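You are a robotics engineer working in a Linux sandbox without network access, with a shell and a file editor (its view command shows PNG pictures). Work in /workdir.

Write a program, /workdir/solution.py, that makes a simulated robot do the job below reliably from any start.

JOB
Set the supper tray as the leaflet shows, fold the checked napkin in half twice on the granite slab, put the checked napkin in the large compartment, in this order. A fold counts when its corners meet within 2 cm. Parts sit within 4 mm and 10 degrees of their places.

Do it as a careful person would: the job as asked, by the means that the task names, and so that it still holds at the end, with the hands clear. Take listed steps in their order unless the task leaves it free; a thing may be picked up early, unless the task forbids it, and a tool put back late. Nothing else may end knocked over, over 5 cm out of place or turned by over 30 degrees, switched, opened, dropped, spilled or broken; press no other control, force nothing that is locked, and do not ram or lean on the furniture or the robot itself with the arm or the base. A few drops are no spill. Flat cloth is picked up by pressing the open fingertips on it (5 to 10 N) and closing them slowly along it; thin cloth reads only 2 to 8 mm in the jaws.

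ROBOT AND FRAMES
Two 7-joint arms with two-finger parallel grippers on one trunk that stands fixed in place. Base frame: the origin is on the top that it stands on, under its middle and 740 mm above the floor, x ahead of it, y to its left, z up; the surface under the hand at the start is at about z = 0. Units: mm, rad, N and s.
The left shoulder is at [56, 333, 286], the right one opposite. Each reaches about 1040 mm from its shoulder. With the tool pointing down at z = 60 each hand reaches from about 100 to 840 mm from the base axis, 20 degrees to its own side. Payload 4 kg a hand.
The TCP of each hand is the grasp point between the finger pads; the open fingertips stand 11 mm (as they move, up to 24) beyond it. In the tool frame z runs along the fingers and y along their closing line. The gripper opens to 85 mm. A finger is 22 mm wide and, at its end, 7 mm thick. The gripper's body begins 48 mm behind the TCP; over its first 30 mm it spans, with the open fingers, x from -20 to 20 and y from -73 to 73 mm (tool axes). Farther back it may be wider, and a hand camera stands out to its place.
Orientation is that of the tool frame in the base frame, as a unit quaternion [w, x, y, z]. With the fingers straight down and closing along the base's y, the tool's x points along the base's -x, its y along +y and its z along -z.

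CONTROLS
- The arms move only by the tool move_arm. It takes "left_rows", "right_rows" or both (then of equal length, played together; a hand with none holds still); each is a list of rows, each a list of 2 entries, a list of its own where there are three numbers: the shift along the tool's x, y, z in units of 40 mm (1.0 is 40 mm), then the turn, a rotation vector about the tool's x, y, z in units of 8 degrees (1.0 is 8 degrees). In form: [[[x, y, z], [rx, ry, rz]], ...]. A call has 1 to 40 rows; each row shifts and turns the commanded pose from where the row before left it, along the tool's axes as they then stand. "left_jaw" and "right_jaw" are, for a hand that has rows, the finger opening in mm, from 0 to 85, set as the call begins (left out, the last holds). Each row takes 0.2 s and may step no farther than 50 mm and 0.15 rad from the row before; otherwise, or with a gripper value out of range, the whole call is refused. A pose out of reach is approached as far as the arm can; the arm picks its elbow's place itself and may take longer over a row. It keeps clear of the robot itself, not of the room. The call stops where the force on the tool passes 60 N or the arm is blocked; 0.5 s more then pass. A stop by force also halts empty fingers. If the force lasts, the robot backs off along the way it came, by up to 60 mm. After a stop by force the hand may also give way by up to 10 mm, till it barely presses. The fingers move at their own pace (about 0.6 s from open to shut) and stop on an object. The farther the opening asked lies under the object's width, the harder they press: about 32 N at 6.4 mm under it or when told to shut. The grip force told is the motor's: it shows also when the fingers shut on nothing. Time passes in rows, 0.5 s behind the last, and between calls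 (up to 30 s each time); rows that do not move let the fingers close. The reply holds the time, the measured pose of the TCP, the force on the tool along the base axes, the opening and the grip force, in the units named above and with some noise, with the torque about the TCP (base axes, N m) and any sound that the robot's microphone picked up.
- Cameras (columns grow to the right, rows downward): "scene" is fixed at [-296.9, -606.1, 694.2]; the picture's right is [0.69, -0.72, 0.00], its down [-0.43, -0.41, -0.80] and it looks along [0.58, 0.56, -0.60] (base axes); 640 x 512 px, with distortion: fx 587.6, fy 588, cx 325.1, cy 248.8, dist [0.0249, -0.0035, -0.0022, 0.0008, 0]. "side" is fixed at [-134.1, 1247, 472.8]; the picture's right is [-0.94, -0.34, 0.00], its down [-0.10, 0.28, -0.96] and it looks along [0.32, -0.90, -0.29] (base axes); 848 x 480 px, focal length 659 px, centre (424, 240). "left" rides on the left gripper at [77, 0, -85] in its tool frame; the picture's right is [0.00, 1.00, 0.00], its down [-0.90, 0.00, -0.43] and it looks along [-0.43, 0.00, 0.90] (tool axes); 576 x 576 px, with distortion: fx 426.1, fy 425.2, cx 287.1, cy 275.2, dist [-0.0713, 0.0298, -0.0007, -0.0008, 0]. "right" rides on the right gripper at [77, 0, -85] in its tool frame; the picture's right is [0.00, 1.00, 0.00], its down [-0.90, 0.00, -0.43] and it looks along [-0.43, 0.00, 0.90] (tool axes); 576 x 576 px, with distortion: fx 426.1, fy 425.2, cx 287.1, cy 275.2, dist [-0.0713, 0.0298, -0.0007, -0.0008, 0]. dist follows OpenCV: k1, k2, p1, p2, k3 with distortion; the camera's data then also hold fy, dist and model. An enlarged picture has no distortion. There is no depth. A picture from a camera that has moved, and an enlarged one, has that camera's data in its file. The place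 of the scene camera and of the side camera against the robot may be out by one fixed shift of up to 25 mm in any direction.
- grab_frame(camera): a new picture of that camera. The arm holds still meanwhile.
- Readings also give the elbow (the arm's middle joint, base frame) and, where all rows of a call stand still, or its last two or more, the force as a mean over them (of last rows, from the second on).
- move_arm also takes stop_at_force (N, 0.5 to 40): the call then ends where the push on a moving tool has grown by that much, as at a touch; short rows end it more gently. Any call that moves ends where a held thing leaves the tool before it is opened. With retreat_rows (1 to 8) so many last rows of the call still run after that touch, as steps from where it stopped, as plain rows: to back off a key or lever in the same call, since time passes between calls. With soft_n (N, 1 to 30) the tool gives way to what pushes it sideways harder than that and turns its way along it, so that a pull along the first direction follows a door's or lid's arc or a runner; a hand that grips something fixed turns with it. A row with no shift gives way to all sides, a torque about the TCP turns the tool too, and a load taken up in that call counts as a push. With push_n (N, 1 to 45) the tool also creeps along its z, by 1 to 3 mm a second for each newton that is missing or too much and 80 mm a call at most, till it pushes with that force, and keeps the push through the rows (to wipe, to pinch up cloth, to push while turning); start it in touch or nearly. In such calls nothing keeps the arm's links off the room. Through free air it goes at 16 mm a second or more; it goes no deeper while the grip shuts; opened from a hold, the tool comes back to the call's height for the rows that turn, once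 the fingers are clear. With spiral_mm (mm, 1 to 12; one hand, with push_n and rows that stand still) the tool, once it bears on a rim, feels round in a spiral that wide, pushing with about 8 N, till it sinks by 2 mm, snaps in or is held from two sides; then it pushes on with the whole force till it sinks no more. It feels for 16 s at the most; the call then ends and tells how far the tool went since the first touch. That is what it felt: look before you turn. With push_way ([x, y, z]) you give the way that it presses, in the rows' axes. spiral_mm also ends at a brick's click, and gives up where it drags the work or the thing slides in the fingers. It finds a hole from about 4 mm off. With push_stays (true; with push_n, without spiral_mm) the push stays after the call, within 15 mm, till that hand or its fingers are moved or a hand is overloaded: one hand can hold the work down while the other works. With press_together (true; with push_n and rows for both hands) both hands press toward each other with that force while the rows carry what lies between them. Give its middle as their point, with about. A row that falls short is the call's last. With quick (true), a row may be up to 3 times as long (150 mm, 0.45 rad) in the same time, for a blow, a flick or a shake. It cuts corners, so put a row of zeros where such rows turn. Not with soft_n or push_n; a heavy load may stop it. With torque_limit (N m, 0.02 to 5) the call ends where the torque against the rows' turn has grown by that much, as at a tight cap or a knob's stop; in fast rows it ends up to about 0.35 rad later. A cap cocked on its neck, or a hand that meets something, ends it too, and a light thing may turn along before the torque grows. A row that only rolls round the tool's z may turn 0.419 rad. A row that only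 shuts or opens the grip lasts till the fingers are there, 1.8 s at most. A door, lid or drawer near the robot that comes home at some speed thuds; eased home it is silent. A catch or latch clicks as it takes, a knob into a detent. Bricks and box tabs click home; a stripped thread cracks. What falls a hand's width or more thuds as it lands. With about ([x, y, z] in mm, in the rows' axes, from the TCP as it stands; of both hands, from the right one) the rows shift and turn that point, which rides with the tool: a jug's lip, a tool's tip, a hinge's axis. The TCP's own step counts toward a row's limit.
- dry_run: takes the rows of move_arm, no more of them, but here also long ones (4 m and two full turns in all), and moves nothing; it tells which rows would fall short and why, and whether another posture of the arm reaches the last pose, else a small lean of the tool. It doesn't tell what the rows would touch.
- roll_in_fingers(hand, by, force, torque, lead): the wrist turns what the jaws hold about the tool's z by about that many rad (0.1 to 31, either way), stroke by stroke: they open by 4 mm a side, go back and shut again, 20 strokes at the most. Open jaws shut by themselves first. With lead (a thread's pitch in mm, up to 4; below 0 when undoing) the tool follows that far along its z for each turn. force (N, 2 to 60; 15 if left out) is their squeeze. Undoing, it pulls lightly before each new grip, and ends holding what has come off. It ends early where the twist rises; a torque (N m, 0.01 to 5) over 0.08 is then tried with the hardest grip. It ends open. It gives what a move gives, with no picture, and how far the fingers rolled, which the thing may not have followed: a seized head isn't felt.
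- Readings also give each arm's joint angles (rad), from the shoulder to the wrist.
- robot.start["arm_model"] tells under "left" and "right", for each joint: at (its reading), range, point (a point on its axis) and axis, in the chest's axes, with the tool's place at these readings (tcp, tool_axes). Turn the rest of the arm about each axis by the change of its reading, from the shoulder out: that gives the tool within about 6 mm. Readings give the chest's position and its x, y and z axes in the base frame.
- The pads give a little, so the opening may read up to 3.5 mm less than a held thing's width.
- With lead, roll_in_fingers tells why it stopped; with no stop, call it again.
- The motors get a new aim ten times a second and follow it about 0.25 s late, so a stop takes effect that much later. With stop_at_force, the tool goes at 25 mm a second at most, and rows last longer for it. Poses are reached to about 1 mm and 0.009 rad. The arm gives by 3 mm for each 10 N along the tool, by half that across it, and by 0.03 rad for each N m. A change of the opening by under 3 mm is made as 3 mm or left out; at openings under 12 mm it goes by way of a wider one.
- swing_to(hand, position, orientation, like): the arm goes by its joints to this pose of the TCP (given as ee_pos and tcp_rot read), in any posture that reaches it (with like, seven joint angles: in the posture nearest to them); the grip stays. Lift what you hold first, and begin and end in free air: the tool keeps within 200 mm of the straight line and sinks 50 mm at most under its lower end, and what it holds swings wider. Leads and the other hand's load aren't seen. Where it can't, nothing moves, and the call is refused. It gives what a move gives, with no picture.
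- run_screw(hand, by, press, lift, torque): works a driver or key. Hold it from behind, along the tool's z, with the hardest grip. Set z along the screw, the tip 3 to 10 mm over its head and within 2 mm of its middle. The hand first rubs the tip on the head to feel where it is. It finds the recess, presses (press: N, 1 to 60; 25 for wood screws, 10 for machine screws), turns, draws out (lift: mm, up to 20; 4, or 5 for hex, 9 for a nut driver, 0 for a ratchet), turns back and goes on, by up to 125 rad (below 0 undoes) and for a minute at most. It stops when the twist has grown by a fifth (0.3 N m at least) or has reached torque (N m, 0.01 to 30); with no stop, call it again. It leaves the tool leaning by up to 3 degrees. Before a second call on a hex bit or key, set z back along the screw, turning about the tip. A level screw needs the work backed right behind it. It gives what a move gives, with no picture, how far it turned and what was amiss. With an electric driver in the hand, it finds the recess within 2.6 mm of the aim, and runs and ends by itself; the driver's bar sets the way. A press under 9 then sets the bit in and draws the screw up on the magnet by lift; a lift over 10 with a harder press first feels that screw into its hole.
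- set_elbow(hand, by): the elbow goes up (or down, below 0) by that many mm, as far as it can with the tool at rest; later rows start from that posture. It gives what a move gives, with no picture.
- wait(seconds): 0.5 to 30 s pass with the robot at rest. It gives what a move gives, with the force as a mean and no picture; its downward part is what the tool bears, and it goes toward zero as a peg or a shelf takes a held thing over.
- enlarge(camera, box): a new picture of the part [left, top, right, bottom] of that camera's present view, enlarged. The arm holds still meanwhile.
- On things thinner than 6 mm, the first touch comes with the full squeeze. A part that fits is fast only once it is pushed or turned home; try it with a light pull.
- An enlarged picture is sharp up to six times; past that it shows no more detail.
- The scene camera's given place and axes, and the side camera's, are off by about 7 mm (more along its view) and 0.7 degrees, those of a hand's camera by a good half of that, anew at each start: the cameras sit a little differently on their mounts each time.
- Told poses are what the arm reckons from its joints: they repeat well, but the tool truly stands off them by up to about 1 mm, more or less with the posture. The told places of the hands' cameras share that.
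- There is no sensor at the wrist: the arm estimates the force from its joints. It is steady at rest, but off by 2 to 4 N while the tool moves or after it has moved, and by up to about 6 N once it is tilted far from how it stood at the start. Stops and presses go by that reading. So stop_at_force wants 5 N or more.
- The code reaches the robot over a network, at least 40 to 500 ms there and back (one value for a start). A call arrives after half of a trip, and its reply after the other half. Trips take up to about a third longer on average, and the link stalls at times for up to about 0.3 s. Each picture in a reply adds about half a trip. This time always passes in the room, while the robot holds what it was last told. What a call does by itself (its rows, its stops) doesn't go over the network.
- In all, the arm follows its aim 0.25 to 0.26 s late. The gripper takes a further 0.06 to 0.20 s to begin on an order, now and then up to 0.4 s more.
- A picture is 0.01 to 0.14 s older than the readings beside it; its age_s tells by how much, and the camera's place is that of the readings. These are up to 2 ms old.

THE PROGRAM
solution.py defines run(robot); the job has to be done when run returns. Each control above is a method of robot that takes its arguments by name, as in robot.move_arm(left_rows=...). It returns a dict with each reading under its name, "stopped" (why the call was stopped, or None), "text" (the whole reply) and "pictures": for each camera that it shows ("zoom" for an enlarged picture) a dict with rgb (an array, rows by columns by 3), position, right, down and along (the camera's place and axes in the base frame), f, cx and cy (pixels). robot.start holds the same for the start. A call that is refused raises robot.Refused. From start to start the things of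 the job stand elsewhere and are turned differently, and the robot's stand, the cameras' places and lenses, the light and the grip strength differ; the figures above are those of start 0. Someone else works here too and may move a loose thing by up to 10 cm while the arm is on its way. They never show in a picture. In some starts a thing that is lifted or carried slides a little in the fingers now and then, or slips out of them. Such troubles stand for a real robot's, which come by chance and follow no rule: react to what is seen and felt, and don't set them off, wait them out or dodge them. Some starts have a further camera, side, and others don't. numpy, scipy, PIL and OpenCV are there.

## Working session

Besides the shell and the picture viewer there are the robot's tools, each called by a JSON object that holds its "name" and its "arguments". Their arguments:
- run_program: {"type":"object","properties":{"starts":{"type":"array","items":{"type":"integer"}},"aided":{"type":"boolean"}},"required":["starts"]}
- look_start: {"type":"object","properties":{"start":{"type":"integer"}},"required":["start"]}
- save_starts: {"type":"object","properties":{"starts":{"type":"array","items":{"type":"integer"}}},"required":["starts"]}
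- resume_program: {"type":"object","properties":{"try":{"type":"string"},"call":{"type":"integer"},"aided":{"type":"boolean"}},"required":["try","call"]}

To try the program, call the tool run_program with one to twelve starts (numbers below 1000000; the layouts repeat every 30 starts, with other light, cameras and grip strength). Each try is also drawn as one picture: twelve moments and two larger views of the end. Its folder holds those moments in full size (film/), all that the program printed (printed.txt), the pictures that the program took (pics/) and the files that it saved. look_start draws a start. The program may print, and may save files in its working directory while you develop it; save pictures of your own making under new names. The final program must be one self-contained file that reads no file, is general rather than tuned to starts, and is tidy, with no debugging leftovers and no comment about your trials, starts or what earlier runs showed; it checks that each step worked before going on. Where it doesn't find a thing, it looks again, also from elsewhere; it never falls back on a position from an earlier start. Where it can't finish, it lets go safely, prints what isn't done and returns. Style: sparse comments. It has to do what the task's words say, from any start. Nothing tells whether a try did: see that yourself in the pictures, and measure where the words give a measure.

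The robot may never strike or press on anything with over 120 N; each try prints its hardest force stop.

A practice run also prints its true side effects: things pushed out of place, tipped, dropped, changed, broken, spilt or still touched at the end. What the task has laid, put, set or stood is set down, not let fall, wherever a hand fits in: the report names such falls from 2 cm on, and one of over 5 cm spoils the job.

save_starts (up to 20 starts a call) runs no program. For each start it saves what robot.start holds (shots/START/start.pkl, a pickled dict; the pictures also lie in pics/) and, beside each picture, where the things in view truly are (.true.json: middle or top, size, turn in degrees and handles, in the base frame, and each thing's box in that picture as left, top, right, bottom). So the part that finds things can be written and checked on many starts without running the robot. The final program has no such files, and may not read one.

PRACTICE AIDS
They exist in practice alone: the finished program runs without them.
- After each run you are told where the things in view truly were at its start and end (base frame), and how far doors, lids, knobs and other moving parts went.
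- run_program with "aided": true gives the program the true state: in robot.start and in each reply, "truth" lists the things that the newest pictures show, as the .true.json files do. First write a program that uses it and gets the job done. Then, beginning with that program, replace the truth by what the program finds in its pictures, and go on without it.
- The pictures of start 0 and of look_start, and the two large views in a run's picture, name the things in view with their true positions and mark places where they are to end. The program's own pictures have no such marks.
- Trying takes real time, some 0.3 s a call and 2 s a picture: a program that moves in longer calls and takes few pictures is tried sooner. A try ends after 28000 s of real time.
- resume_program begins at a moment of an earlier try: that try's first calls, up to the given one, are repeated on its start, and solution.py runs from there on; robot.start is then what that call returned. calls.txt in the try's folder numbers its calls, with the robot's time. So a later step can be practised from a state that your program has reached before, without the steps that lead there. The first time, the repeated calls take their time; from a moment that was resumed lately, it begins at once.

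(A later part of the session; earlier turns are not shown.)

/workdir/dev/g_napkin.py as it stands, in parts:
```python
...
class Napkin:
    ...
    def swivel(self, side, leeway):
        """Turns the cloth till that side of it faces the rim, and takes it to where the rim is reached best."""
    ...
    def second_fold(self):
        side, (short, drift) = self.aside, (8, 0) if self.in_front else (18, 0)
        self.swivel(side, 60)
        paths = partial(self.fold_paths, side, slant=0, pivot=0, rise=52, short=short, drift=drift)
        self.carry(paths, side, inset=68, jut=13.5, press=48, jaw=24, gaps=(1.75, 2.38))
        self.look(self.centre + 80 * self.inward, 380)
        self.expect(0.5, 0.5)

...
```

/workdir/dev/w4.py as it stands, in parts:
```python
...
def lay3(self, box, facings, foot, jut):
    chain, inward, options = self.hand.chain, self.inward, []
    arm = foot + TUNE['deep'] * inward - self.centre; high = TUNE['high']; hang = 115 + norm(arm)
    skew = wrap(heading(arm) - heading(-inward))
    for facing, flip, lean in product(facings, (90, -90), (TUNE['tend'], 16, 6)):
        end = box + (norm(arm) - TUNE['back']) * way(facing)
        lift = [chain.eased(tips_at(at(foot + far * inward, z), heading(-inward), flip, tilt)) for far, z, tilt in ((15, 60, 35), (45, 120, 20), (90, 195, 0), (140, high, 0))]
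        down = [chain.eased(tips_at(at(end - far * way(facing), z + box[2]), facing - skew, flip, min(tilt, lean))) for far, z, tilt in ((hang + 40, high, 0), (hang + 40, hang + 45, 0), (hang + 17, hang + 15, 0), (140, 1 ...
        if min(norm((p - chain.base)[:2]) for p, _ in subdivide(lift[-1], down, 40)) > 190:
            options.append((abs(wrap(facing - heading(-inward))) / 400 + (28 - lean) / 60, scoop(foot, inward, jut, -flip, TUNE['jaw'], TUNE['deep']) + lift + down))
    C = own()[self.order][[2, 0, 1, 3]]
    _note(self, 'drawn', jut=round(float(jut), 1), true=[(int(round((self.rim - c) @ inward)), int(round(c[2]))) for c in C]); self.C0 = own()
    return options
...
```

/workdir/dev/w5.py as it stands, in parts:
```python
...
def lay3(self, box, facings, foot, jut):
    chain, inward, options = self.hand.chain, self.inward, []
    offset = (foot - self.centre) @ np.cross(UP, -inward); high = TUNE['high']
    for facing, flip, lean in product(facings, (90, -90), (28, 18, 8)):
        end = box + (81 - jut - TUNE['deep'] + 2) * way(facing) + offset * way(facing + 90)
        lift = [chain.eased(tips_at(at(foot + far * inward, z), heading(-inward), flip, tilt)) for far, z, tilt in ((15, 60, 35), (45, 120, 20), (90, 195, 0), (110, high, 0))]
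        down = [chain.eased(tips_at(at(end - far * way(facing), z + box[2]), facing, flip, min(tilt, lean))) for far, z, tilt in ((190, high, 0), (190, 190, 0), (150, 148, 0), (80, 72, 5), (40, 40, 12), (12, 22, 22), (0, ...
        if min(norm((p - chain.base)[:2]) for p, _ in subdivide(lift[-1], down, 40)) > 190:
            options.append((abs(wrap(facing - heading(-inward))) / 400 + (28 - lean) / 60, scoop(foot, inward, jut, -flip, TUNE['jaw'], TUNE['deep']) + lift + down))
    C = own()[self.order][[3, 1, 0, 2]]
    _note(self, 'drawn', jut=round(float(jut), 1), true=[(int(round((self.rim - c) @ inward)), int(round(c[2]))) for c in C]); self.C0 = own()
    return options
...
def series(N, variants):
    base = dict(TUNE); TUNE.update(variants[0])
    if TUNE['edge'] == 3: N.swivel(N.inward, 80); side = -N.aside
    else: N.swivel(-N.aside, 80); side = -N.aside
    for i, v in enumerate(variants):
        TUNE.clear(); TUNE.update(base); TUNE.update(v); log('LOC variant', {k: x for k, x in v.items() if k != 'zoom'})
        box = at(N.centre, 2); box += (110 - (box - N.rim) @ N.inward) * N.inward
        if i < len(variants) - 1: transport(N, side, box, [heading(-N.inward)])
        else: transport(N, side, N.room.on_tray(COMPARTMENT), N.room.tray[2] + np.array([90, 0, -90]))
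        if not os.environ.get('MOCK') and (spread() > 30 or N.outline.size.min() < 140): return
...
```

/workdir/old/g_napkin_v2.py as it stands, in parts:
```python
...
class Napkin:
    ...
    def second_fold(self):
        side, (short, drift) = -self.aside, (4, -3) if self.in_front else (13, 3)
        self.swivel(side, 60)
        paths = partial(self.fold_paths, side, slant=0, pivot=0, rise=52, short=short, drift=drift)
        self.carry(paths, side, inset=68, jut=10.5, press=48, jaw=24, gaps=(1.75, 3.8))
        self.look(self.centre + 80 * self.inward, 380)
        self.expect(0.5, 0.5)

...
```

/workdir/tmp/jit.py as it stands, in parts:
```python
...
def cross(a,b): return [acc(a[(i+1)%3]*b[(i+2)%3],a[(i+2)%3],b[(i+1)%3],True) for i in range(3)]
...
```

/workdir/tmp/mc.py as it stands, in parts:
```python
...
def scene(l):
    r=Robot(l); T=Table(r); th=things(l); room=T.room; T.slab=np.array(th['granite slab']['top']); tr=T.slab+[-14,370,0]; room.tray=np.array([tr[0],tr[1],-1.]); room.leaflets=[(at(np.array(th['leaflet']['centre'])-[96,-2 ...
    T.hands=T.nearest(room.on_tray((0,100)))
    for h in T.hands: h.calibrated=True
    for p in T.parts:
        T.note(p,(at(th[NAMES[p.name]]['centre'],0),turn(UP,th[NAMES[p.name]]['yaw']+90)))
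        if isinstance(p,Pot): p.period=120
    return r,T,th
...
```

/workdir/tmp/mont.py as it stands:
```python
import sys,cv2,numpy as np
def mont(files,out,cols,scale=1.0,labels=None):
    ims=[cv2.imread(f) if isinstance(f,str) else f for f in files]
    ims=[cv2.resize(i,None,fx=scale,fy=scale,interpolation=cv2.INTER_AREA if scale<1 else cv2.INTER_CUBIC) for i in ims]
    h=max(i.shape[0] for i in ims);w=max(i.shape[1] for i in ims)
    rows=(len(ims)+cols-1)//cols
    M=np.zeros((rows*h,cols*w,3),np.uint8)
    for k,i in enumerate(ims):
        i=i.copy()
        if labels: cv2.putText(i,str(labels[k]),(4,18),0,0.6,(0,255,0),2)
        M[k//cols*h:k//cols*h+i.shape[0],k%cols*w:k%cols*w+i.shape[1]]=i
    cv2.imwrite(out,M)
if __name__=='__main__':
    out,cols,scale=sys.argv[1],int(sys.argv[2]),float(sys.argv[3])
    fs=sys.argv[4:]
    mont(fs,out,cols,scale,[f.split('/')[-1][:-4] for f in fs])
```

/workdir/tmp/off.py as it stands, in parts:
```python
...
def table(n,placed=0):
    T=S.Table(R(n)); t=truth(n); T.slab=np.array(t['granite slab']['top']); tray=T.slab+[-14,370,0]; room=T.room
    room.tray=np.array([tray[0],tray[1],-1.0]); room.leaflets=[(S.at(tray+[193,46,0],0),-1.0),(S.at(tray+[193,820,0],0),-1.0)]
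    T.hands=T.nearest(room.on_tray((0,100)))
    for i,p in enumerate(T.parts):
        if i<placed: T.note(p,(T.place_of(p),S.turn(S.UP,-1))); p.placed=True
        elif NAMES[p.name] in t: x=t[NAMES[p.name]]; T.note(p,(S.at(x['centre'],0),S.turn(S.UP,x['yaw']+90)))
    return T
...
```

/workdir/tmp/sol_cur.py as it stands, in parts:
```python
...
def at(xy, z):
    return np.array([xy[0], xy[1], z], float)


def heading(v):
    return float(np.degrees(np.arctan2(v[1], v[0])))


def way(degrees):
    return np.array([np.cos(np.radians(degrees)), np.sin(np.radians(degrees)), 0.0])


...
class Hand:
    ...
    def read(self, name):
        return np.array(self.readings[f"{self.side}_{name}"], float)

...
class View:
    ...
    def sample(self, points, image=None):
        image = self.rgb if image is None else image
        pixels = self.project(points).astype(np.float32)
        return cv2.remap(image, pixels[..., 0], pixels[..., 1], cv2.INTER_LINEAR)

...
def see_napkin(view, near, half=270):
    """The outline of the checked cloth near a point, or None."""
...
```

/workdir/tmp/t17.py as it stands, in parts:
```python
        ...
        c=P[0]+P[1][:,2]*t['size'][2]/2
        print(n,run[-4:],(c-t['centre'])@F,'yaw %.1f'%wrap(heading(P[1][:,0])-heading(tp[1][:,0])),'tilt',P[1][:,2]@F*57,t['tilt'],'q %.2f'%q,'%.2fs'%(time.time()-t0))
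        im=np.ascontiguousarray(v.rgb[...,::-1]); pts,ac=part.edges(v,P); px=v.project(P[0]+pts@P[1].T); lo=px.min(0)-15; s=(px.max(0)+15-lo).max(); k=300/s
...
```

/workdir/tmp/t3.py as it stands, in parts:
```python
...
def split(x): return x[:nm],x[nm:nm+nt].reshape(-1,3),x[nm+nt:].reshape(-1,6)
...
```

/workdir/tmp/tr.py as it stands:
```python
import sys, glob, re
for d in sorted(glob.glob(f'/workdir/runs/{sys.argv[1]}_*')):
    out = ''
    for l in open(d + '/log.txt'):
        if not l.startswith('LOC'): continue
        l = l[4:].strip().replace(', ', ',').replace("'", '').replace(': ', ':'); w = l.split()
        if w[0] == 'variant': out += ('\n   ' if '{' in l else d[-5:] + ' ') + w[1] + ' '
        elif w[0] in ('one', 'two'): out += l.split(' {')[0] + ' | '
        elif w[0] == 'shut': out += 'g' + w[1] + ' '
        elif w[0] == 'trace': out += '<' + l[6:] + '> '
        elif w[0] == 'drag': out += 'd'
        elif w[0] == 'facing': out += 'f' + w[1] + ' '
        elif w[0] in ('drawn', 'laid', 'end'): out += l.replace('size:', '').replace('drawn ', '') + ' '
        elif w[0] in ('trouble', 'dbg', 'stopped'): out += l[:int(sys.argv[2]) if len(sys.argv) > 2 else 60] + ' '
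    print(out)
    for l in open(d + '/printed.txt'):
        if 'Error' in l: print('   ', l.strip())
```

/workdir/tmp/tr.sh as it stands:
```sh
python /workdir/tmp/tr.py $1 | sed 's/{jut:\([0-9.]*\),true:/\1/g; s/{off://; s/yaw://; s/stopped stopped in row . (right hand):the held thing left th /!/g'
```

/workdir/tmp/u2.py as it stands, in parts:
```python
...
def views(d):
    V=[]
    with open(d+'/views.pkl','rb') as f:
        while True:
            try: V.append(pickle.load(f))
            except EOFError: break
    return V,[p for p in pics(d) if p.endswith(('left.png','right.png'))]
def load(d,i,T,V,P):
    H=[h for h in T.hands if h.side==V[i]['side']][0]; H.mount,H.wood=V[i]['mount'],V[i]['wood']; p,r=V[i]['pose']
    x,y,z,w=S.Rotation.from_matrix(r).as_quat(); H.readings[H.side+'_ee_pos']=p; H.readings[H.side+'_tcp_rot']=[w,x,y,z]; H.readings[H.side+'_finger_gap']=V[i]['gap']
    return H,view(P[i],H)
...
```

```bash
cd /workdir; python - <<'E'
import re
p='dev/g_napkin.py'; s=open(p).read()
s=s.replace("side, (short, drift) = self.aside, (8, 0) if self.in_front else (18, 0)","side, (short, drift) = -self.aside, (4, -3) if self.in_front else (13, 3)")
s=s.replace("inset=68, jut=13.5, press=48, jaw=24, gaps=(1.75, 2.38)","inset=68, jut=10.5, press=48, jaw=24, gaps=(1.75, 2.38)")
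open(p,'w').write(s)
p='dev/w5.py'; s=open(p).read()
s=s.replace("N.swivel(N.inward, 80); side = -N.aside","N.swivel(N.inward, 80); side = N.aside").replace("[[3, 1, 0, 2]]","[[2, 0, 1, 3]]")
open(p,'w').write(s)
E
diff old/g_napkin_v2.py dev/g_napkin.py; cd tmp; cat u2.py off.py u3.py; python u4.py 058; python u4.py 059
```

```text
126c126
<             if abs(jut - want) < 2 and abs(spin) < 3 or not left:
---
>             if abs(jut - want) < 2.2 and abs(spin) < 3.2 or not left:
129c129,130
<             shift = ((self.rim - point - turn(UP, spin) @ (grip - point)) @ inward - want) * inward
---
>             shift = (self.rim - point - turn(UP, spin) @ (grip - point)) @ inward - want
>             shift = (shift + np.sign(shift)) * inward
136c137
<         for more in (0, 4, -3, 7, 2):
---
>         for tries, more in enumerate((0, 2, -2, 5, 0)):
141c142
<             if gaps[0] < hand.gap < gaps[1]:
---
>             if gaps[0] < hand.gap < gaps[1] + (tries > 1):
205,207c206,208
<         side = -self.aside
<         paths = partial(self.fold_paths, side, slant=32, pivot=77, rise=48, short=5, drift=2 if self.in_front else -4)
<         self.carry(paths, side, inset=45, jut=10.5, press=35, jaw=24, gaps=(0.8, 3.5))
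---
>         side, (short, drift) = -self.aside, (8, 1) if self.in_front else (3, -5)
>         paths = partial(self.fold_paths, side, slant=32, pivot=77, rise=48, short=short, drift=drift)
>         self.carry(paths, side, inset=45, jut=10.5, press=35, jaw=24, gaps=(1.1, 1.95))
216c217
<         self.carry(paths, side, inset=68, jut=10.5, press=48, jaw=24, gaps=(1.75, 3.8))
---
>         self.carry(paths, side, inset=68, jut=10.5, press=48, jaw=24, gaps=(1.75, 2.38))
from off import *
def views(d):
    V=[]
    with open(d+'/views.pkl','rb') as f:
        while True:
            try: V.append(pickle.load(f))
            except EOFError: break
    return V,[p for p in pics(d) if p.endswith(('left.png','right.png'))]
def load(d,i,T,V,P):
    H=[h for h in T.hands if h.side==V[i]['side']][0]; H.mount,H.wood=V[i]['mount'],V[i]['wood']; p,r=V[i]['pose']
    x,y,z,w=S.Rotation.from_matrix(r).as_quat(); H.readings[H.side+'_ee_pos']=p; H.readings[H.side+'_tcp_rot']=[w,x,y,z]; H.readings[H.side+'_finger_gap']=V[i]['gap']
    return H,view(P[i],H)
if __name__=='__main__':
  for d in sorted(glob.glob('/workdir/runs/05[89]_*')):
    n=int(d.split('start')[1]); T=table(n); V,P=views(d); N=S.Napkin(T); out=[]
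    for i in range(3,min(8,len(V))):
        if V[i]['tag']!='flat': break
        N.hand,N.view=load(d,i,T,V,P); t=V[i]['truth']['checked napkin']; N.outline=S.see_napkin(N.view,S.at(t['centre'],9.5))
        if i==3:
            front=T.slab[1]<-550; N.inward=S.way(V[i]['tray'][2]+(0 if front else 90)); N.rim=N.centre-193*N.inward; N.aside=S.way(89 if front else -1); true=S.way(-1 if front else 89); rim=S.at(T.slab,0)-193*true
        N.see_rim(32 if i==3 else 6); C=np.array(t['own_corners']); c,o=N.corner(-N.inward,-N.aside),N.corner(-N.inward,N.aside)
        tc,to=(min(C,key=lambda k:S.norm((k-x)[:2])) for x in (c,o))
        out.append('rim %.1f %.1f° c %s %s j %.0f/%.0f'%((N.rim-rim)@true,S.heading(N.inward)-S.heading(true),(c-tc)[:2].round().astype(int),(o-to)[:2].round().astype(int),(rim-tc)@true,(rim-to)@true))
    print(n,n%30,' | '.join(out))
"""offline helpers: rebuild a Table from a shot and recorded pictures"""
import pickle,sys,os,json,glob,importlib.util,numpy as np,cv2
np.set_printoptions(precision=1,suppress=True,linewidth=200)
src=''.join(open(f).read() for f in sorted(glob.glob('/workdir/dev/[a-h]_*.py')))
open('/workdir/tmp/sol_cur.py','w').write(src)
spec=importlib.util.spec_from_file_location('sol','/workdir/tmp/sol_cur.py'); S=importlib.util.module_from_spec(spec); spec.loader.exec_module(S)
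NAMES = dict(cup='soup cup', cover='soup cup cover', dish='relish dish', salt='salt pot', pepper='pepper pot', spoon='beech soup spoon')
class R:
    class Refused(Exception): pass
    def __init__(s,n): s.start=pickle.load(open('/workdir/shots/%d/start.pkl'%(n%30),'rb'))
def truth(n): return {t['name']:t for c in ('right','left','scene','side') if os.path.exists('/workdir/shots/%d/pics/000_%s.true.json'%(n%30,c)) for t in json.load(open('/workdir/shots/%d/pics/000_%s.true.json'%(n%30,c)))['things']}
def table(n,placed=0):
    T=S.Table(R(n)); t=truth(n); T.slab=np.array(t['granite slab']['top']); tray=T.slab+[-14,370,0]; room=T.room
    room.tray=np.array([tray[0],tray[1],-1.0]); room.leaflets=[(S.at(tray+[193,46,0],0),-1.0),(S.at(tray+[193,820,0],0),-1.0)]
    T.hands=T.nearest(room.on_tray((0,100)))
    for i,p in enumerate(T.parts):
        if i<placed: T.note(p,(T.place_of(p),S.turn(S.UP,-1))); p.placed=True
        elif NAMES[p.name] in t: x=t[NAMES[p.name]]; T.note(p,(S.at(x['centre'],0),S.turn(S.UP,x['yaw']+90)))
    return T
def view(path,hand):
    d=json.load(open(path[:-4]+'.json')); d['rgb']=cv2.imread(path)[...,::-1]; return S.View(d,hand)
def pics(d): return sorted([p for p in glob.glob(d+'/pics/*.png') if '/000_' not in p],key=lambda p:int(p.split('/')[-1].split('_')[0]))
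from u2 import *
from mont import mont
ims=[];lb=[]
for d in sorted(sum((glob.glob('/workdir/runs/%s_*'%r) for r in sys.argv[1].split(',')),[]),key=lambda d:(table(int(d.split('start')[1])).slab[1]<-550,d)):
    n=int(d.split('start')[1]); T=table(n); V,P=views(d); I=[i for i,v in enumerate(V) if v['tag']==sys.argv[2]]
    if not I: continue
    i=I[0]; H,v=load(d,i,T,V,P); t=V[i]['truth']['checked napkin']; front=T.slab[1]<-550; inw=S.way(-1 if front else 89); asd=S.way(89 if front else -1)
    C=np.array(t['own_corners']); c=S.at(np.median(C,axis=0),11)+80*asd-20*inw
    a,b=np.meshgrid(np.arange(-110,110,.6),np.arange(45,-35,-.6)); G=c+a[...,None]*asd+b[...,None]*inw
    im=cv2.convertScaleAbs(v.sample(G)[...,::-1],alpha=1.4).copy()
    for k,col in zip(C,((0,255,0),(255,255,0),(255,0,0),(0,255,255))):
        cv2.circle(im,(int(((k-c)@asd+110)/.6),int((45-(k-c)@inw)/.6)),2,col,-1)
    ims.append(im); lb.append('%d %s'%(n,'F' if front else 'O'))
mont(ims,'/workdir/tmp/m1.png',4,1,lb)
13763 O x(0.3° roll -0.4°) tilt -42 cam +1 | x(-3.8° roll -0.1°) tilt 30 cam +1 move [272, 25] K3 from grip [-30, -68] -> [31, -64] len [321, 22] far moved [1, 0]
13770 O x(0.4° roll 0.1°) tilt -41 cam +1 | x(3.0° roll -0.0°) tilt 30 cam +1 move [272, 9] K3 from grip [-29, -71] -> [25, -69] len [321, 17] far moved [3, 2]
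13802 O x(0.5° roll -0.2°) tilt -42 cam +1 | x(2.4° roll 0.0°) tilt 30 cam +1 move [274, 8] K3 from grip [-29, -69] -> [24, -69] len [323, 9] far moved [0, 0]
13843 O x(-0.6° roll 0.3°) tilt -41 cam +1 | x(-1.2° roll -0.5°) tilt 30 cam +1 move [272, 14] K3 from grip [-31, -70] -> [27, -67] len [321, 18] far moved [1, 0]
13867 O x(-0.0° roll -0.2°) tilt -42 cam +1 | x(-2.1° roll -0.3°) tilt 30 cam +1 move [270, 17] K3 from grip [-30, -72] -> [27, -69] len [321, 20] far moved [0, 0]
13961 O x(-0.4° roll 0.1°) tilt -42 cam +1 | x(-3.1° roll -0.3°) tilt 30 cam +1 move [272, 24] K3 from grip [-28, -71] -> [30, -66] len [321, 25] far moved [1, 0]
14018 O x(0.4° roll 0.1°) tilt -42 cam +1 | x(-0.5° roll -0.1°) tilt 30 cam +1 move [273, 18] K3 from grip [-29, -70] -> [28, -67] len [322, 17] far moved [0, 0]
13681 F x(-0.8° roll 0.2°) tilt -42 cam -1 | x(-2.8° roll -2.8°) tilt 26 cam -1 move [289, -2] K3 from grip [-24, -67] -> [15, -65] len [323, 3] far moved [0, 0]
13713 F x(0.3° roll -0.0°) tilt -42 cam -1 | x(-1.4° roll -0.4°) tilt 28 cam -1 move [285, 0] K3 from grip [-26, -66] -> [13, -63] len [324, 5] far moved [0, 0]
13896 F x(-0.8° roll -0.3°) tilt -42 cam -1 | x(-1.7° roll -2.3°) tilt 27 cam -1 move [284, 0] K3 from grip [-25, -65] -> [14, -62] len [323, 2] far moved [1, 0]
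13924 F x(-0.5° roll -0.3°) tilt -42 cam -1 | x(0.1° roll -0.1°) tilt 30 cam -1 move [275, -6] K3 from grip [-29, -58] -> [24, -60] len [323, -14] far moved [5, 0]
13985 F x(-0.1° roll 0.4°) tilt -42 cam -1 | x(-3.0° roll 0.3°) tilt 28 cam -1 move [287, 7] K3 from grip [-23, -62] -> [15, -58] len [323, 5] far moved [0, 0]
14123 O x(-0.2° roll -0.2°) tilt -42 cam +1 | x(2.8° roll 0.4°) tilt 30 cam +1 move [270, 8] K3 from grip [-31, -72] -> [30, -71] len [322, 10] far moved [1, 1]
14130 O x(0.4° roll 0.0°) tilt -42 cam +1 | x(-2.8° roll -0.2°) tilt 29 cam +1 move [268, 24] K3 from grip [-28, -71] -> [34, -65] len [322, 27] far moved [1, 0]
14162 O x(0.3° roll 0.8°) tilt -41 cam +1 | x(-1.6° roll 0.5°) tilt 30 cam +1 move [272, 21] K3 from grip [-29, -69] -> [28, -65] len [321, 19] far moved [1, 0]
14203 O x(-0.2° roll 0.6°) tilt -42 cam +1 | x(-2.7° roll 0.1°) tilt 30 cam +1 move [268, 18] K3 from grip [-32, -71] -> [47, -59] len [321, 22] far moved [-7, -2]
14227 O x(-0.1° roll 0.3°) tilt -42 cam +1 | x(-2.2° roll -0.2°) tilt 29 cam +1 move [269, 19] K3 from grip [-30, -70] -> [36, -65] len [320, 19] far moved [1, 0]
14321 O x(1.0° roll -0.3°) tilt -42 cam +1 | x(1.2° roll 0.7°) tilt 30 cam +1 move [272, 11] K3 from grip [-28, -73] -> [29, -70] len [322, 15] far moved [4, 3]
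14378 O x(0.1° roll 0.3°) tilt -42 cam +1 | x(-2.8° roll 0.6°) tilt 30 cam +1 move [267, 21] K3 from grip [-29, -72] -> [36, -67] len [321, 23] far moved [2, -1]
14041 F x(0.0° roll -0.1°) tilt -42 cam -1 | x(-2.2° roll -3.4°) tilt 26 cam -1 move [287, -8] K3 from grip [-23, -68] -> [11, -66] len [323, 1] far moved [0, 0]
14073 F x(0.4° roll -0.1°) tilt -42 cam -1 | x(-2.1° roll 0.2°) tilt 28 cam -1 move [284, 2] K3 from grip [-24, -65] -> [14, -61] len [324, 2] far moved [0, 0]
14256 F x(-0.5° roll -0.4°) tilt -42 cam -1 | x(-2.8° roll -3.5°) tilt 26 cam -1 move [289, 1] K3 from grip [-24, -64] -> [17, -60] len [324, 0] far moved [0, 0]
14284 F x(-0.1° roll -0.4°) tilt -42 cam -1 | x(-6.4° roll 0.2°) tilt 28 cam -1 move [287, 2] K3 from grip [-20, -68] -> [13, -66] len [323, 20] far moved [1, -1]
14345 F x(-0.8° roll -0.3°) tilt -42 cam -1 | x(-0.5° roll -0.1°) tilt 28 cam -1 move [283, -1] K3 from grip [-27, -65] -> [16, -63] len [324, 1] far moved [0, 0]
```

```bash
cd /workdir; python - <<'E'
import json,glob
for n in range(30):
    t=json.load(open(glob.glob(f'shots/{n}/pics/*scene.true.json')[0])) if glob.glob(f'shots/{n}/pics/*scene.true.json') else None
    if t is None: print(n, glob.glob(f'shots/{n}/*')); continue
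    L=t if isinstance(t,list) else t.get('things',t)
    for x in L:
        if x['name'] in ('granite slab','checked napkin'): print(n,{k:v for k,v in x.items() if k in('name','top','centre','turn','yaw','turn_deg','yaw_deg','own_corners')}) if n<3 or x['name']=='granite slab' else None
E
```

```text
0 {'name': 'checked napkin', 'centre': [371.0, -241.0, 8.0], 'own_corners': [[209.0, -69.0, 9.0], [202.0, -392.0, 9.0], [525.0, -406.0, 9.0], [532.0, -82.0, 9.0]]}
0 {'name': 'granite slab', 'top': [371.0, -240.0, 8.0], 'yaw': -91.0}
1 {'name': 'checked napkin', 'centre': [371.0, -806.0, 8.0], 'own_corners': [[209.0, -634.0, 9.0], [202.0, -958.0, 9.0], [525.0, -972.0, 9.0], [532.0, -648.0, 9.0]]}
1 {'name': 'granite slab', 'top': [371.0, -806.0, 8.0], 'yaw': -91.0}
2 {'name': 'checked napkin', 'centre': [371.0, -170.0, 8.0], 'own_corners': [[209.0, 2.0, 9.0], [202.0, -322.0, 9.0], [525.0, -335.0, 9.0], [532.0, -12.0, 9.0]]}
2 {'name': 'granite slab', 'top': [371.0, -169.0, 8.0], 'yaw': -91.0}
3 {'name': 'granite slab', 'top': [371.0, -593.0, 8.0], 'yaw': -91.0}
4 {'name': 'granite slab', 'top': [371.0, -593.0, 8.0], 'yaw': -91.0}
5 {'name': 'granite slab', 'top': [371.0, -593.0, 8.0], 'yaw': -91.0}
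6 {'name': 'granite slab', 'top': [371.0, -806.0, 8.0], 'yaw': -91.0}
7 {'name': 'granite slab', 'top': [406.0, -134.0, 8.0], 'yaw': -91.0}
8 {'name': 'granite slab', 'top': [371.0, -169.0, 8.0], 'yaw': -91.0}
9 {'name': 'granite slab', 'top': [371.0, -806.0, 8.0], 'yaw': -91.0}
10 {'name': 'granite slab', 'top': [371.0, -169.0, 8.0], 'yaw': -91.0}
11 {'name': 'granite slab', 'top': [371.0, -240.0, 8.0], 'yaw': -91.0}
12 {'name': 'granite slab', 'top': [371.0, -593.0, 8.0], 'yaw': -91.0}
13 {'name': 'granite slab', 'top': [406.0, -205.0, 8.0], 'yaw': -91.0}
14 {'name': 'granite slab', 'top': [371.0, -806.0, 8.0], 'yaw': -91.0}
15 {'name': 'granite slab', 'top': [371.0, -240.0, 8.0], 'yaw': -91.0}
16 {'name': 'granite slab', 'top': [371.0, -806.0, 8.0], 'yaw': -91.0}
17 {'name': 'granite slab', 'top': [371.0, -169.0, 8.0], 'yaw': -91.0}
18 {'name': 'granite slab', 'top': [371.0, -240.0, 8.0], 'yaw': -91.0}
19 {'name': 'granite slab', 'top': [371.0, -240.0, 8.0], 'yaw': -91.0}
20 {'name': 'granite slab', 'top': [406.0, -205.0, 8.0], 'yaw': -91.0}
21 {'name': 'granite slab', 'top': [371.0, -240.0, 8.0], 'yaw': -91.0}
22 {'name': 'granite slab', 'top': [371.0, -593.0, 8.0], 'yaw': -91.0}
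23 {'name': 'granite slab', 'top': [371.0, -523.0, 8.0], 'yaw': -91.0}
24 {'name': 'granite slab', 'top': [371.0, -169.0, 8.0], 'yaw': -91.0}
25 {'name': 'granite slab', 'top': [406.0, -205.0, 8.0], 'yaw': -91.0}
26 {'name': 'granite slab', 'top': [371.0, -593.0, 8.0], 'yaw': -91.0}
27 {'name': 'granite slab', 'top': [371.0, -593.0, 8.0], 'yaw': -91.0}
28 {'name': 'granite slab', 'top': [371.0, -806.0, 8.0], 'yaw': -91.0}
29 {'name': 'granite slab', 'top': [371.0, -593.0, 8.0], 'yaw': -91.0}
```

```bash
cd /workdir/tmp; cat > u5.py <<'E'
from u2 import *
from mont import mont
ims=[];lb=[]
for d in sorted(sum((glob.glob('/workdir/runs/%s_*'%r) for r in sys.argv[1].split(',')),[]),key=lambda d:(table(int(d.split('start')[1])).slab[1]<-550,d)):
    n=int(d.split('start')[1]); T=table(n); V,P=views(d); I=[i for i,v in enumerate(V) if v['tag']=='two']
    if not I: continue
    i=I[0]-1; H,v=load(d,i,T,V,P); t=V[i]['truth']['checked napkin']; front=T.slab[1]<-550; inw=S.way(-1.2 if front else 88.8); asd=S.way(88.8 if front else -1.2)
    rim=S.at(T.slab,0)-193*inw; C=np.array(t['own_corners']); O=S.see_napkin(v,S.at(t['centre'],11.5))
    f=lambda p:np.array([(p-rim)@inw,(p-rim)@asd])
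    C0=np.array(V[3]['truth']['checked napkin']['own_corners']); o=sorted(range(4),key=lambda k:C0[k]@inw); o=sorted(o[:2],key=lambda k:C0[k]@asd)+sorted(o[2:],key=lambda k:C0[k]@asd)
    K=np.array([f(c) for c in C[o]]); a0=K[2][1]; K[:,1]-=a0
    oc=np.array([f(S.at(c,0)) for c in O.corners]); oc[:,1]-=a0; oc=oc[np.lexsort((oc[:,1],oc[:,0]>150))]
    C1=np.array(V[i+1]['truth']['checked napkin']['own_corners']); K1=np.array([f(c) for c in C1[o]]); K1[:,1]-=a0
    ri=lambda x:str(np.round(x).astype(int).tolist()).replace(' ','')
    print(n,'F' if front else 'O','K1..4',ri(K),'outline',ri(oc),'yaw %.1f'%(((O.yaw-S.heading(inw)+45)%90-45)*np.sign(np.cross(inw,asd)[2])),'after',ri(K1))
    c=rim+(a0+80)*asd+150*inw
    a,b=np.meshgrid(np.arange(-115,115,1.),np.arange(185,-185,-1.)); G=S.at(c,11)+a[...,None]*asd+b[...,None]*inw
    ims.append(cv2.convertScaleAbs(v.sample(G)[...,::-1],alpha=1.4).copy()); lb.append('%d %s'%(n,'F' if front else 'O'))
mont(ims,'/workdir/tmp/m1.png',6,1,lb)
E
python u5.py 059
```

```text
14123 O K1..4 [[-15,6],[306,6],[-19,0],[304,9]] outline [[-17,5],[-14,165],[307,6],[313,171]] yaw -0.4 after [[311,14],[312,10],[313,8],[305,10]]
14130 O K1..4 [[-13,5],[308,24],[-17,0],[305,26]] outline [[-15,4],[-17,165],[310,26],[305,190]] yaw 3.1 after [[314,35],[311,26],[314,29],[306,26]]
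14162 O K1..4 [[-12,5],[309,21],[-18,0],[303,18]] outline [[-14,2],[-16,164],[311,18],[308,180]] yaw 2.1 after [[307,29],[311,23],[311,24],[304,18]]
14203 O K1..4 [[-13,4],[309,19],[-18,0],[304,21]] outline [[-14,3],[-16,165],[311,19],[309,183]] yaw 2.1 after [[326,31],[304,20],[329,29],[297,19]]
14227 O K1..4 [[-12,6],[309,23],[-18,0],[303,18]] outline [[-15,2],[-17,163],[311,19],[307,180]] yaw 2.6 after [[317,30],[312,24],[317,23],[304,18]]
14321 O K1..4 [[-14,8],[306,14],[-17,0],[306,21]] outline [[-16,6],[-16,168],[307,11],[313,177]] yaw 0.2 after [[313,20],[310,17],[312,12],[307,21]]
14378 O K1..4 [[-13,8],[308,24],[-17,0],[304,22]] outline [[-16,4],[-19,166],[309,22],[306,183]] yaw 2.4 after [[312,32],[314,27],[314,24],[306,21]]
14041 F K1..4 [[-9,0],[314,-6],[-13,0],[310,2]] outline [[-13,0],[-16,160],[313,-5],[312,156]] yaw -0.6 after [[309,-6],[317,-8],[308,-4],[310,2]]
14073 F K1..4 [[-6,0],[315,-2],[-13,0],[311,3]] outline [[-14,-3],[-16,161],[313,2],[311,159]] yaw 0.2 after [[307,5],[317,-3],[309,7],[311,3]]
14256 F K1..4 [[-4,-3],[319,-2],[-13,0],[311,1]] outline [[-13,-5],[-15,157],[318,1],[315,161]] yaw 0.3 after [[315,1],[325,-3],[318,6],[311,1]]
14284 F K1..4 [[-7,0],[316,7],[-8,0],[315,21]] outline [[-6,0],[-15,161],[316,8],[307,169]] yaw 2.3 after [[314,4],[318,5],[312,6],[316,20]]
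14345 F K1..4 [[-9,3],[312,-4],[-14,0],[310,2]] outline [[-12,-3],[-15,167],[312,-1],[312,158]] yaw -0.4 after [[311,4],[314,-6],[312,3],[310,2]]
```

View /workdir/tmp/m1.png

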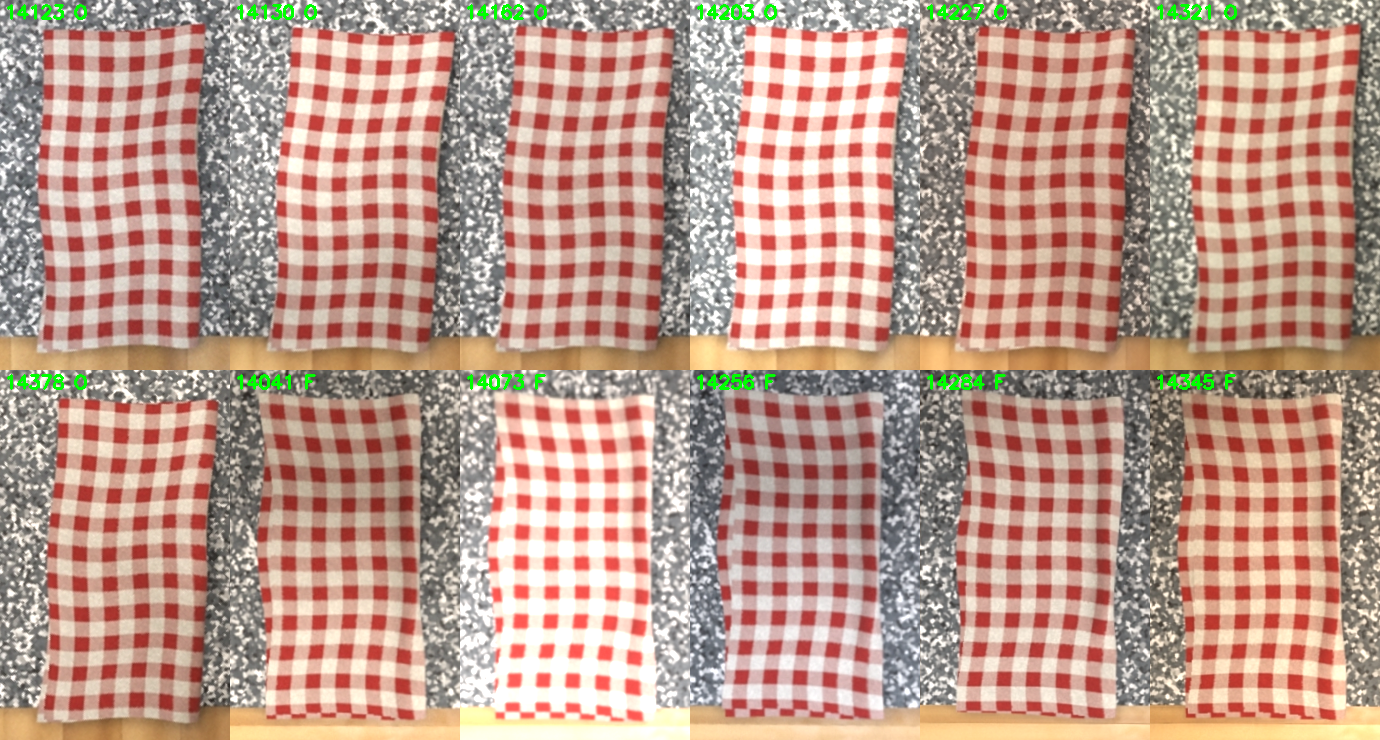

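```bash
cd /workdir; for r in 053 054 055 056 057; do echo "== $r"; bash tmp/tr.sh $r | cut -c1-420; done 2>&1 | head -120
```

```text
== 053
13321 1 g1.7 one [2,6] [7,4] t27 | g2.0 two [2,-2] [6,-3] [-1,4] sp 10 t35 | 
   {} [2,-2] [6,-3] [-1,4] sp 10 t34 {jut:10.9} f179 g2.9 laid [-5,-3] [-9,-5] [-11,9] sp 14 t41 [2,9],[158,157]} 
   {jut:17,deep:12,land:42} [-1,-3] [-8,-5] [-10,9] sp 15 t36 {jut:17.6} f179 g2.9 laid [-4,-5] [-23,-9] [-32,4] sp 32 t51 [-7,0],[149,158]} 
   {jut:9,deep:3,jaw:48,L:2} [-1,-3] [-20,-3] [-24,10] sp 26 t43 {jut:7.3} f-91 g3.2 laid [-3,0] [5,-20] [-24,-61] sp 66 t41 [-3,0],[155,159]} 
13353 3 g1.5 one [-1,5] [7,3] t26 | g2.0 two [2,1] [7,-1] [2,7] sp 9 t35 | 
   {jut:17,deep:12,land:42} [4,-2] [9,-3] [4,5] sp 9 t37 {jut:17.3} f179 g2.7 laid [0,-2] [0,-6] [-10,-1] sp 11 t34 [8,7],[158,159]} 
   {jut:9,deep:3,jaw:48,L:2} [0,-1] [1,-5] [-9,0] sp 11 t31 {jut:9.1} f179 g2.7 laid [-4,-1] [-5,-7] [-16,1] sp 16 t39 [-1,0],[160,158]} 
   {L:1} [-2,-1] [-3,-6] [-14,2] sp 14 t31 {jut:14.5} f-91 g2.4 laid [-2,5] [13,3] [-2,-8] sp 19 t40 [2,1],[155,163]} 
13410 0 g1.7 one [-4,5] [3,4] t26 | g2.0 two [-1,7] [0,1] [-7,0] sp 9 t31 | 
   {L:1} [1,6] [1,1] [-6,1] sp 9 t32 {jut:11.6} f-91 g2.8 laid [3,10] [26,22] [1,11] sp 34 t28 [6,3],[168,159]} 
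   {} [3,10] [27,22] [2,12] sp 35 t29 {jut:11.2} f-91 g2.8 laid [1,11] [35,26] [14,24] sp 44 t28 [-2,10],[172,162]} 
   {jut:17,deep:12,land:42} [1,10] [35,26] [15,23] sp 44 t29 {jut:16.4} f-91 g2.8 laid [2,12] [34,36] [26,32] sp 50 t24 [4,12],[171,170]} 
13442 2 g1.5 one [-5,7] [-2,5] t25 | g1.9 two [-3,7] [0,-2] [-6,-6] sp 13 t29 | 
   {} [-3,7] [-1,-2] [-7,-5] sp 13 t31 {jut:11.1} f-91 g3.0 laid [-3,8] [18,20] [2,12] sp 27 t33 [4,2],[167,166]} 
   {jut:17,deep:12,land:42} [-3,8] [20,19] [3,12] sp 28 t27 {jut:16.2} f-91 g2.2 laid [-4,7] [29,30] [-8,16] sp 42 t42 [-6,5],[165,163]} 
   {jut:9,deep:3,jaw:48,L:2} [-3,8] [31,29] [-6,17] sp 42 t34 {jut:8.5} f-91 g2.2 laid [-11,9] [19,27] [-24,17] sp 43 t43 [1,-5],[160,163]} 
13483 13 g1.6 one [-6,5] [2,4] t26 | g2.0 two [0,6] [2,2] [-3,2] sp 6 t30 | 
   {jut:17,deep:12,land:42} [1,7] [3,2] [-2,3] sp 7 t31 {jut:17.0} f-91 g7.5 laid [1,8] [-15,-17] [-10,9] sp 30 t40 [-8,-1],[160,153]} 
   {jut:9,deep:3,jaw:48,L:2} [-2,7] [-11,-22] [-12,3] sp 30 t37 {jut:9.4} f-91 g2.9 laid [-9,10] [-43,-17] [-48,-4] sp 48 t47 [3,-12],[144,161]} 
13507 7 g1.7 one [-1,9] [-2,7] t26 | g1.9 two [-2,3] [-4,-2] [-13,-7] sp 15 t32 | 
   {jut:9,deep:3,jaw:48,L:2} [-2,4] [-4,-1] [-14,-4] sp 15 t33 {jut:9.3} f-91 g2.4 laid [2,13] [3,8] [-55,3] sp 58 t37 [1,8],[157,156]} 
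13536 6 !g1.6 one [4,1] [20,-2] t27 | g1.9 two [6,-4] [5,-2] [5,19] sp 23 t28 | 
   {L:1} [6,-4] [5,-1] [4,20] sp 24 t29 {jut:11.5} f179 g2.9 laid [5,-5] [12,-3] [6,15] sp 20 t33 [9,3],[161,162]} 
   {} !![5,-4] [12,-2] [6,16] sp 20 t33 {jut:11.0} f179 g3.2 laid [2,-5] [3,-10] [-9,10] sp 23 t32 [6,-1],[159,159]} 
   {jut:17,deep:12,land:42} [3,-5] [4,-9] [-7,11] sp 23 t30 {jut:17.5} f-91 g2.9 laid [5,3] [4,6] [-15,-41] sp 51 t41 [-3,0],[159,163]} 
13564 4 g1.4 one [1,9] [1,7] t24 | g2.2 two [-3,-2] [8,-3] [-2,0] sp 11 t35 | 
   {} [-3,-3] [9,-3] [-1,0] sp 12 t35 {jut:12.6} f179 g2.5 laid [-3,-4] [27,12] [-22,13] sp 49 t41 [8,11],[169,157]} 
== 054
13483 13 
   {inset:68,zoom:[4,7]} [-1,-7] [-2,-2] [4,-3] sp 7 t30 {jut:15.2} f-91 g3.6 
    KeyError: 'scene'
== 055
13483 13 
   {edge:4,inset:45,zoom:[4,7]} [6,-1] [2,-3] [3,2] sp 6 t30 {jut:15.5} f-91 g2.9 
    KeyError: 'scene'
== 056
13483 13 
   {inset:68,zoom:[4,7]} [-1,-7] [-3,-2] [3,-3] sp 7 t30 {jut:15.9} f-91 g3.6 <1/5/8/3 7/7/29/11 4/9/41/4 3/8/48/3 4/7/44/4 6/7/35/2 10/6/39/3 7/13/9/7 5/10/16/4 3/10/11/5 3/8/13/6> laid [-6,-9] [-19,-12] [-13,-14] sp 22 t27 [-7,-13],[161,164]} 
   {inset:68,ct:-25,L:2,zoom:[4,7]} [-4,-10] [-16,-15] [-10,-16] sp 22 t26 {jut:16.2} f-91 g2.9 <4/8/11/5 2/8/14/3 15/18/39/30 21/22/42/33 17/18/39/36 17/20/35/33 20/22/33/33 10/12/23/21 1/6/14/17 7/11/39/22 11/11/46/21> laid [-5,-14] [-23,-22] [-25,-30] sp 39 t32 [-11,-12],[163,167]} 
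== 057
13483 13 
   {edge:4,inset:45,zoom:[4,7]} [7,-1] [2,-4] [3,2] sp 7 t30 {jut:15.5} f-91 g2.9 <2/4/10/41 4/2/9/42 2/3/7/43 2/3/8/42 2/3/8/43 2/3/8/42 2/3/7/42 2/3/7/42 2/3/7/42 3/2/9/41 2/5/9/38> laid [6,-2] [3,-3] [6,13] sp 16 t27 [1,-5],[162,158]} 
   {edge:4,inset:58,zoom:[4,7]} [6,-2] [3,-3] [5,6] sp 9 t31 {jut:16.6} f-91 g10.4 [6,-3] [1,-2] [3,5] sp 9 t30 {jut:19.8} f-91 g4.0 <3/2/12/6 5/3/13/5 3/2/13/4 3/2/13/5 3/2/13/4 3/2/13/5 3/2/13/5 4/2/13/5 4/2/13/5 4/2/13/5 3/2/15/5> laid [5,-4] [5,-2] [15,7] sp 17 t31 [8,-12],[155,161]} 
   {edge:4,inset:50,ct:-20,L:2,zoom:[4,7]} [5,-6] [5,-6] [18,13] sp 23 t31 {jut:15.4} f-91 g4.0 <6/9/12/16 4/9/12/16 6/9/16/14 7/11/16/14 7/10/16/14 7/10/15/14 6/10/15/14 7/10/16/15 6/10/16/14 6/10/13/15 6/11/13/15> laid [5,-4] [3,-3] [14,13] sp 19 t32 [0,-17],[154,159]} 
```

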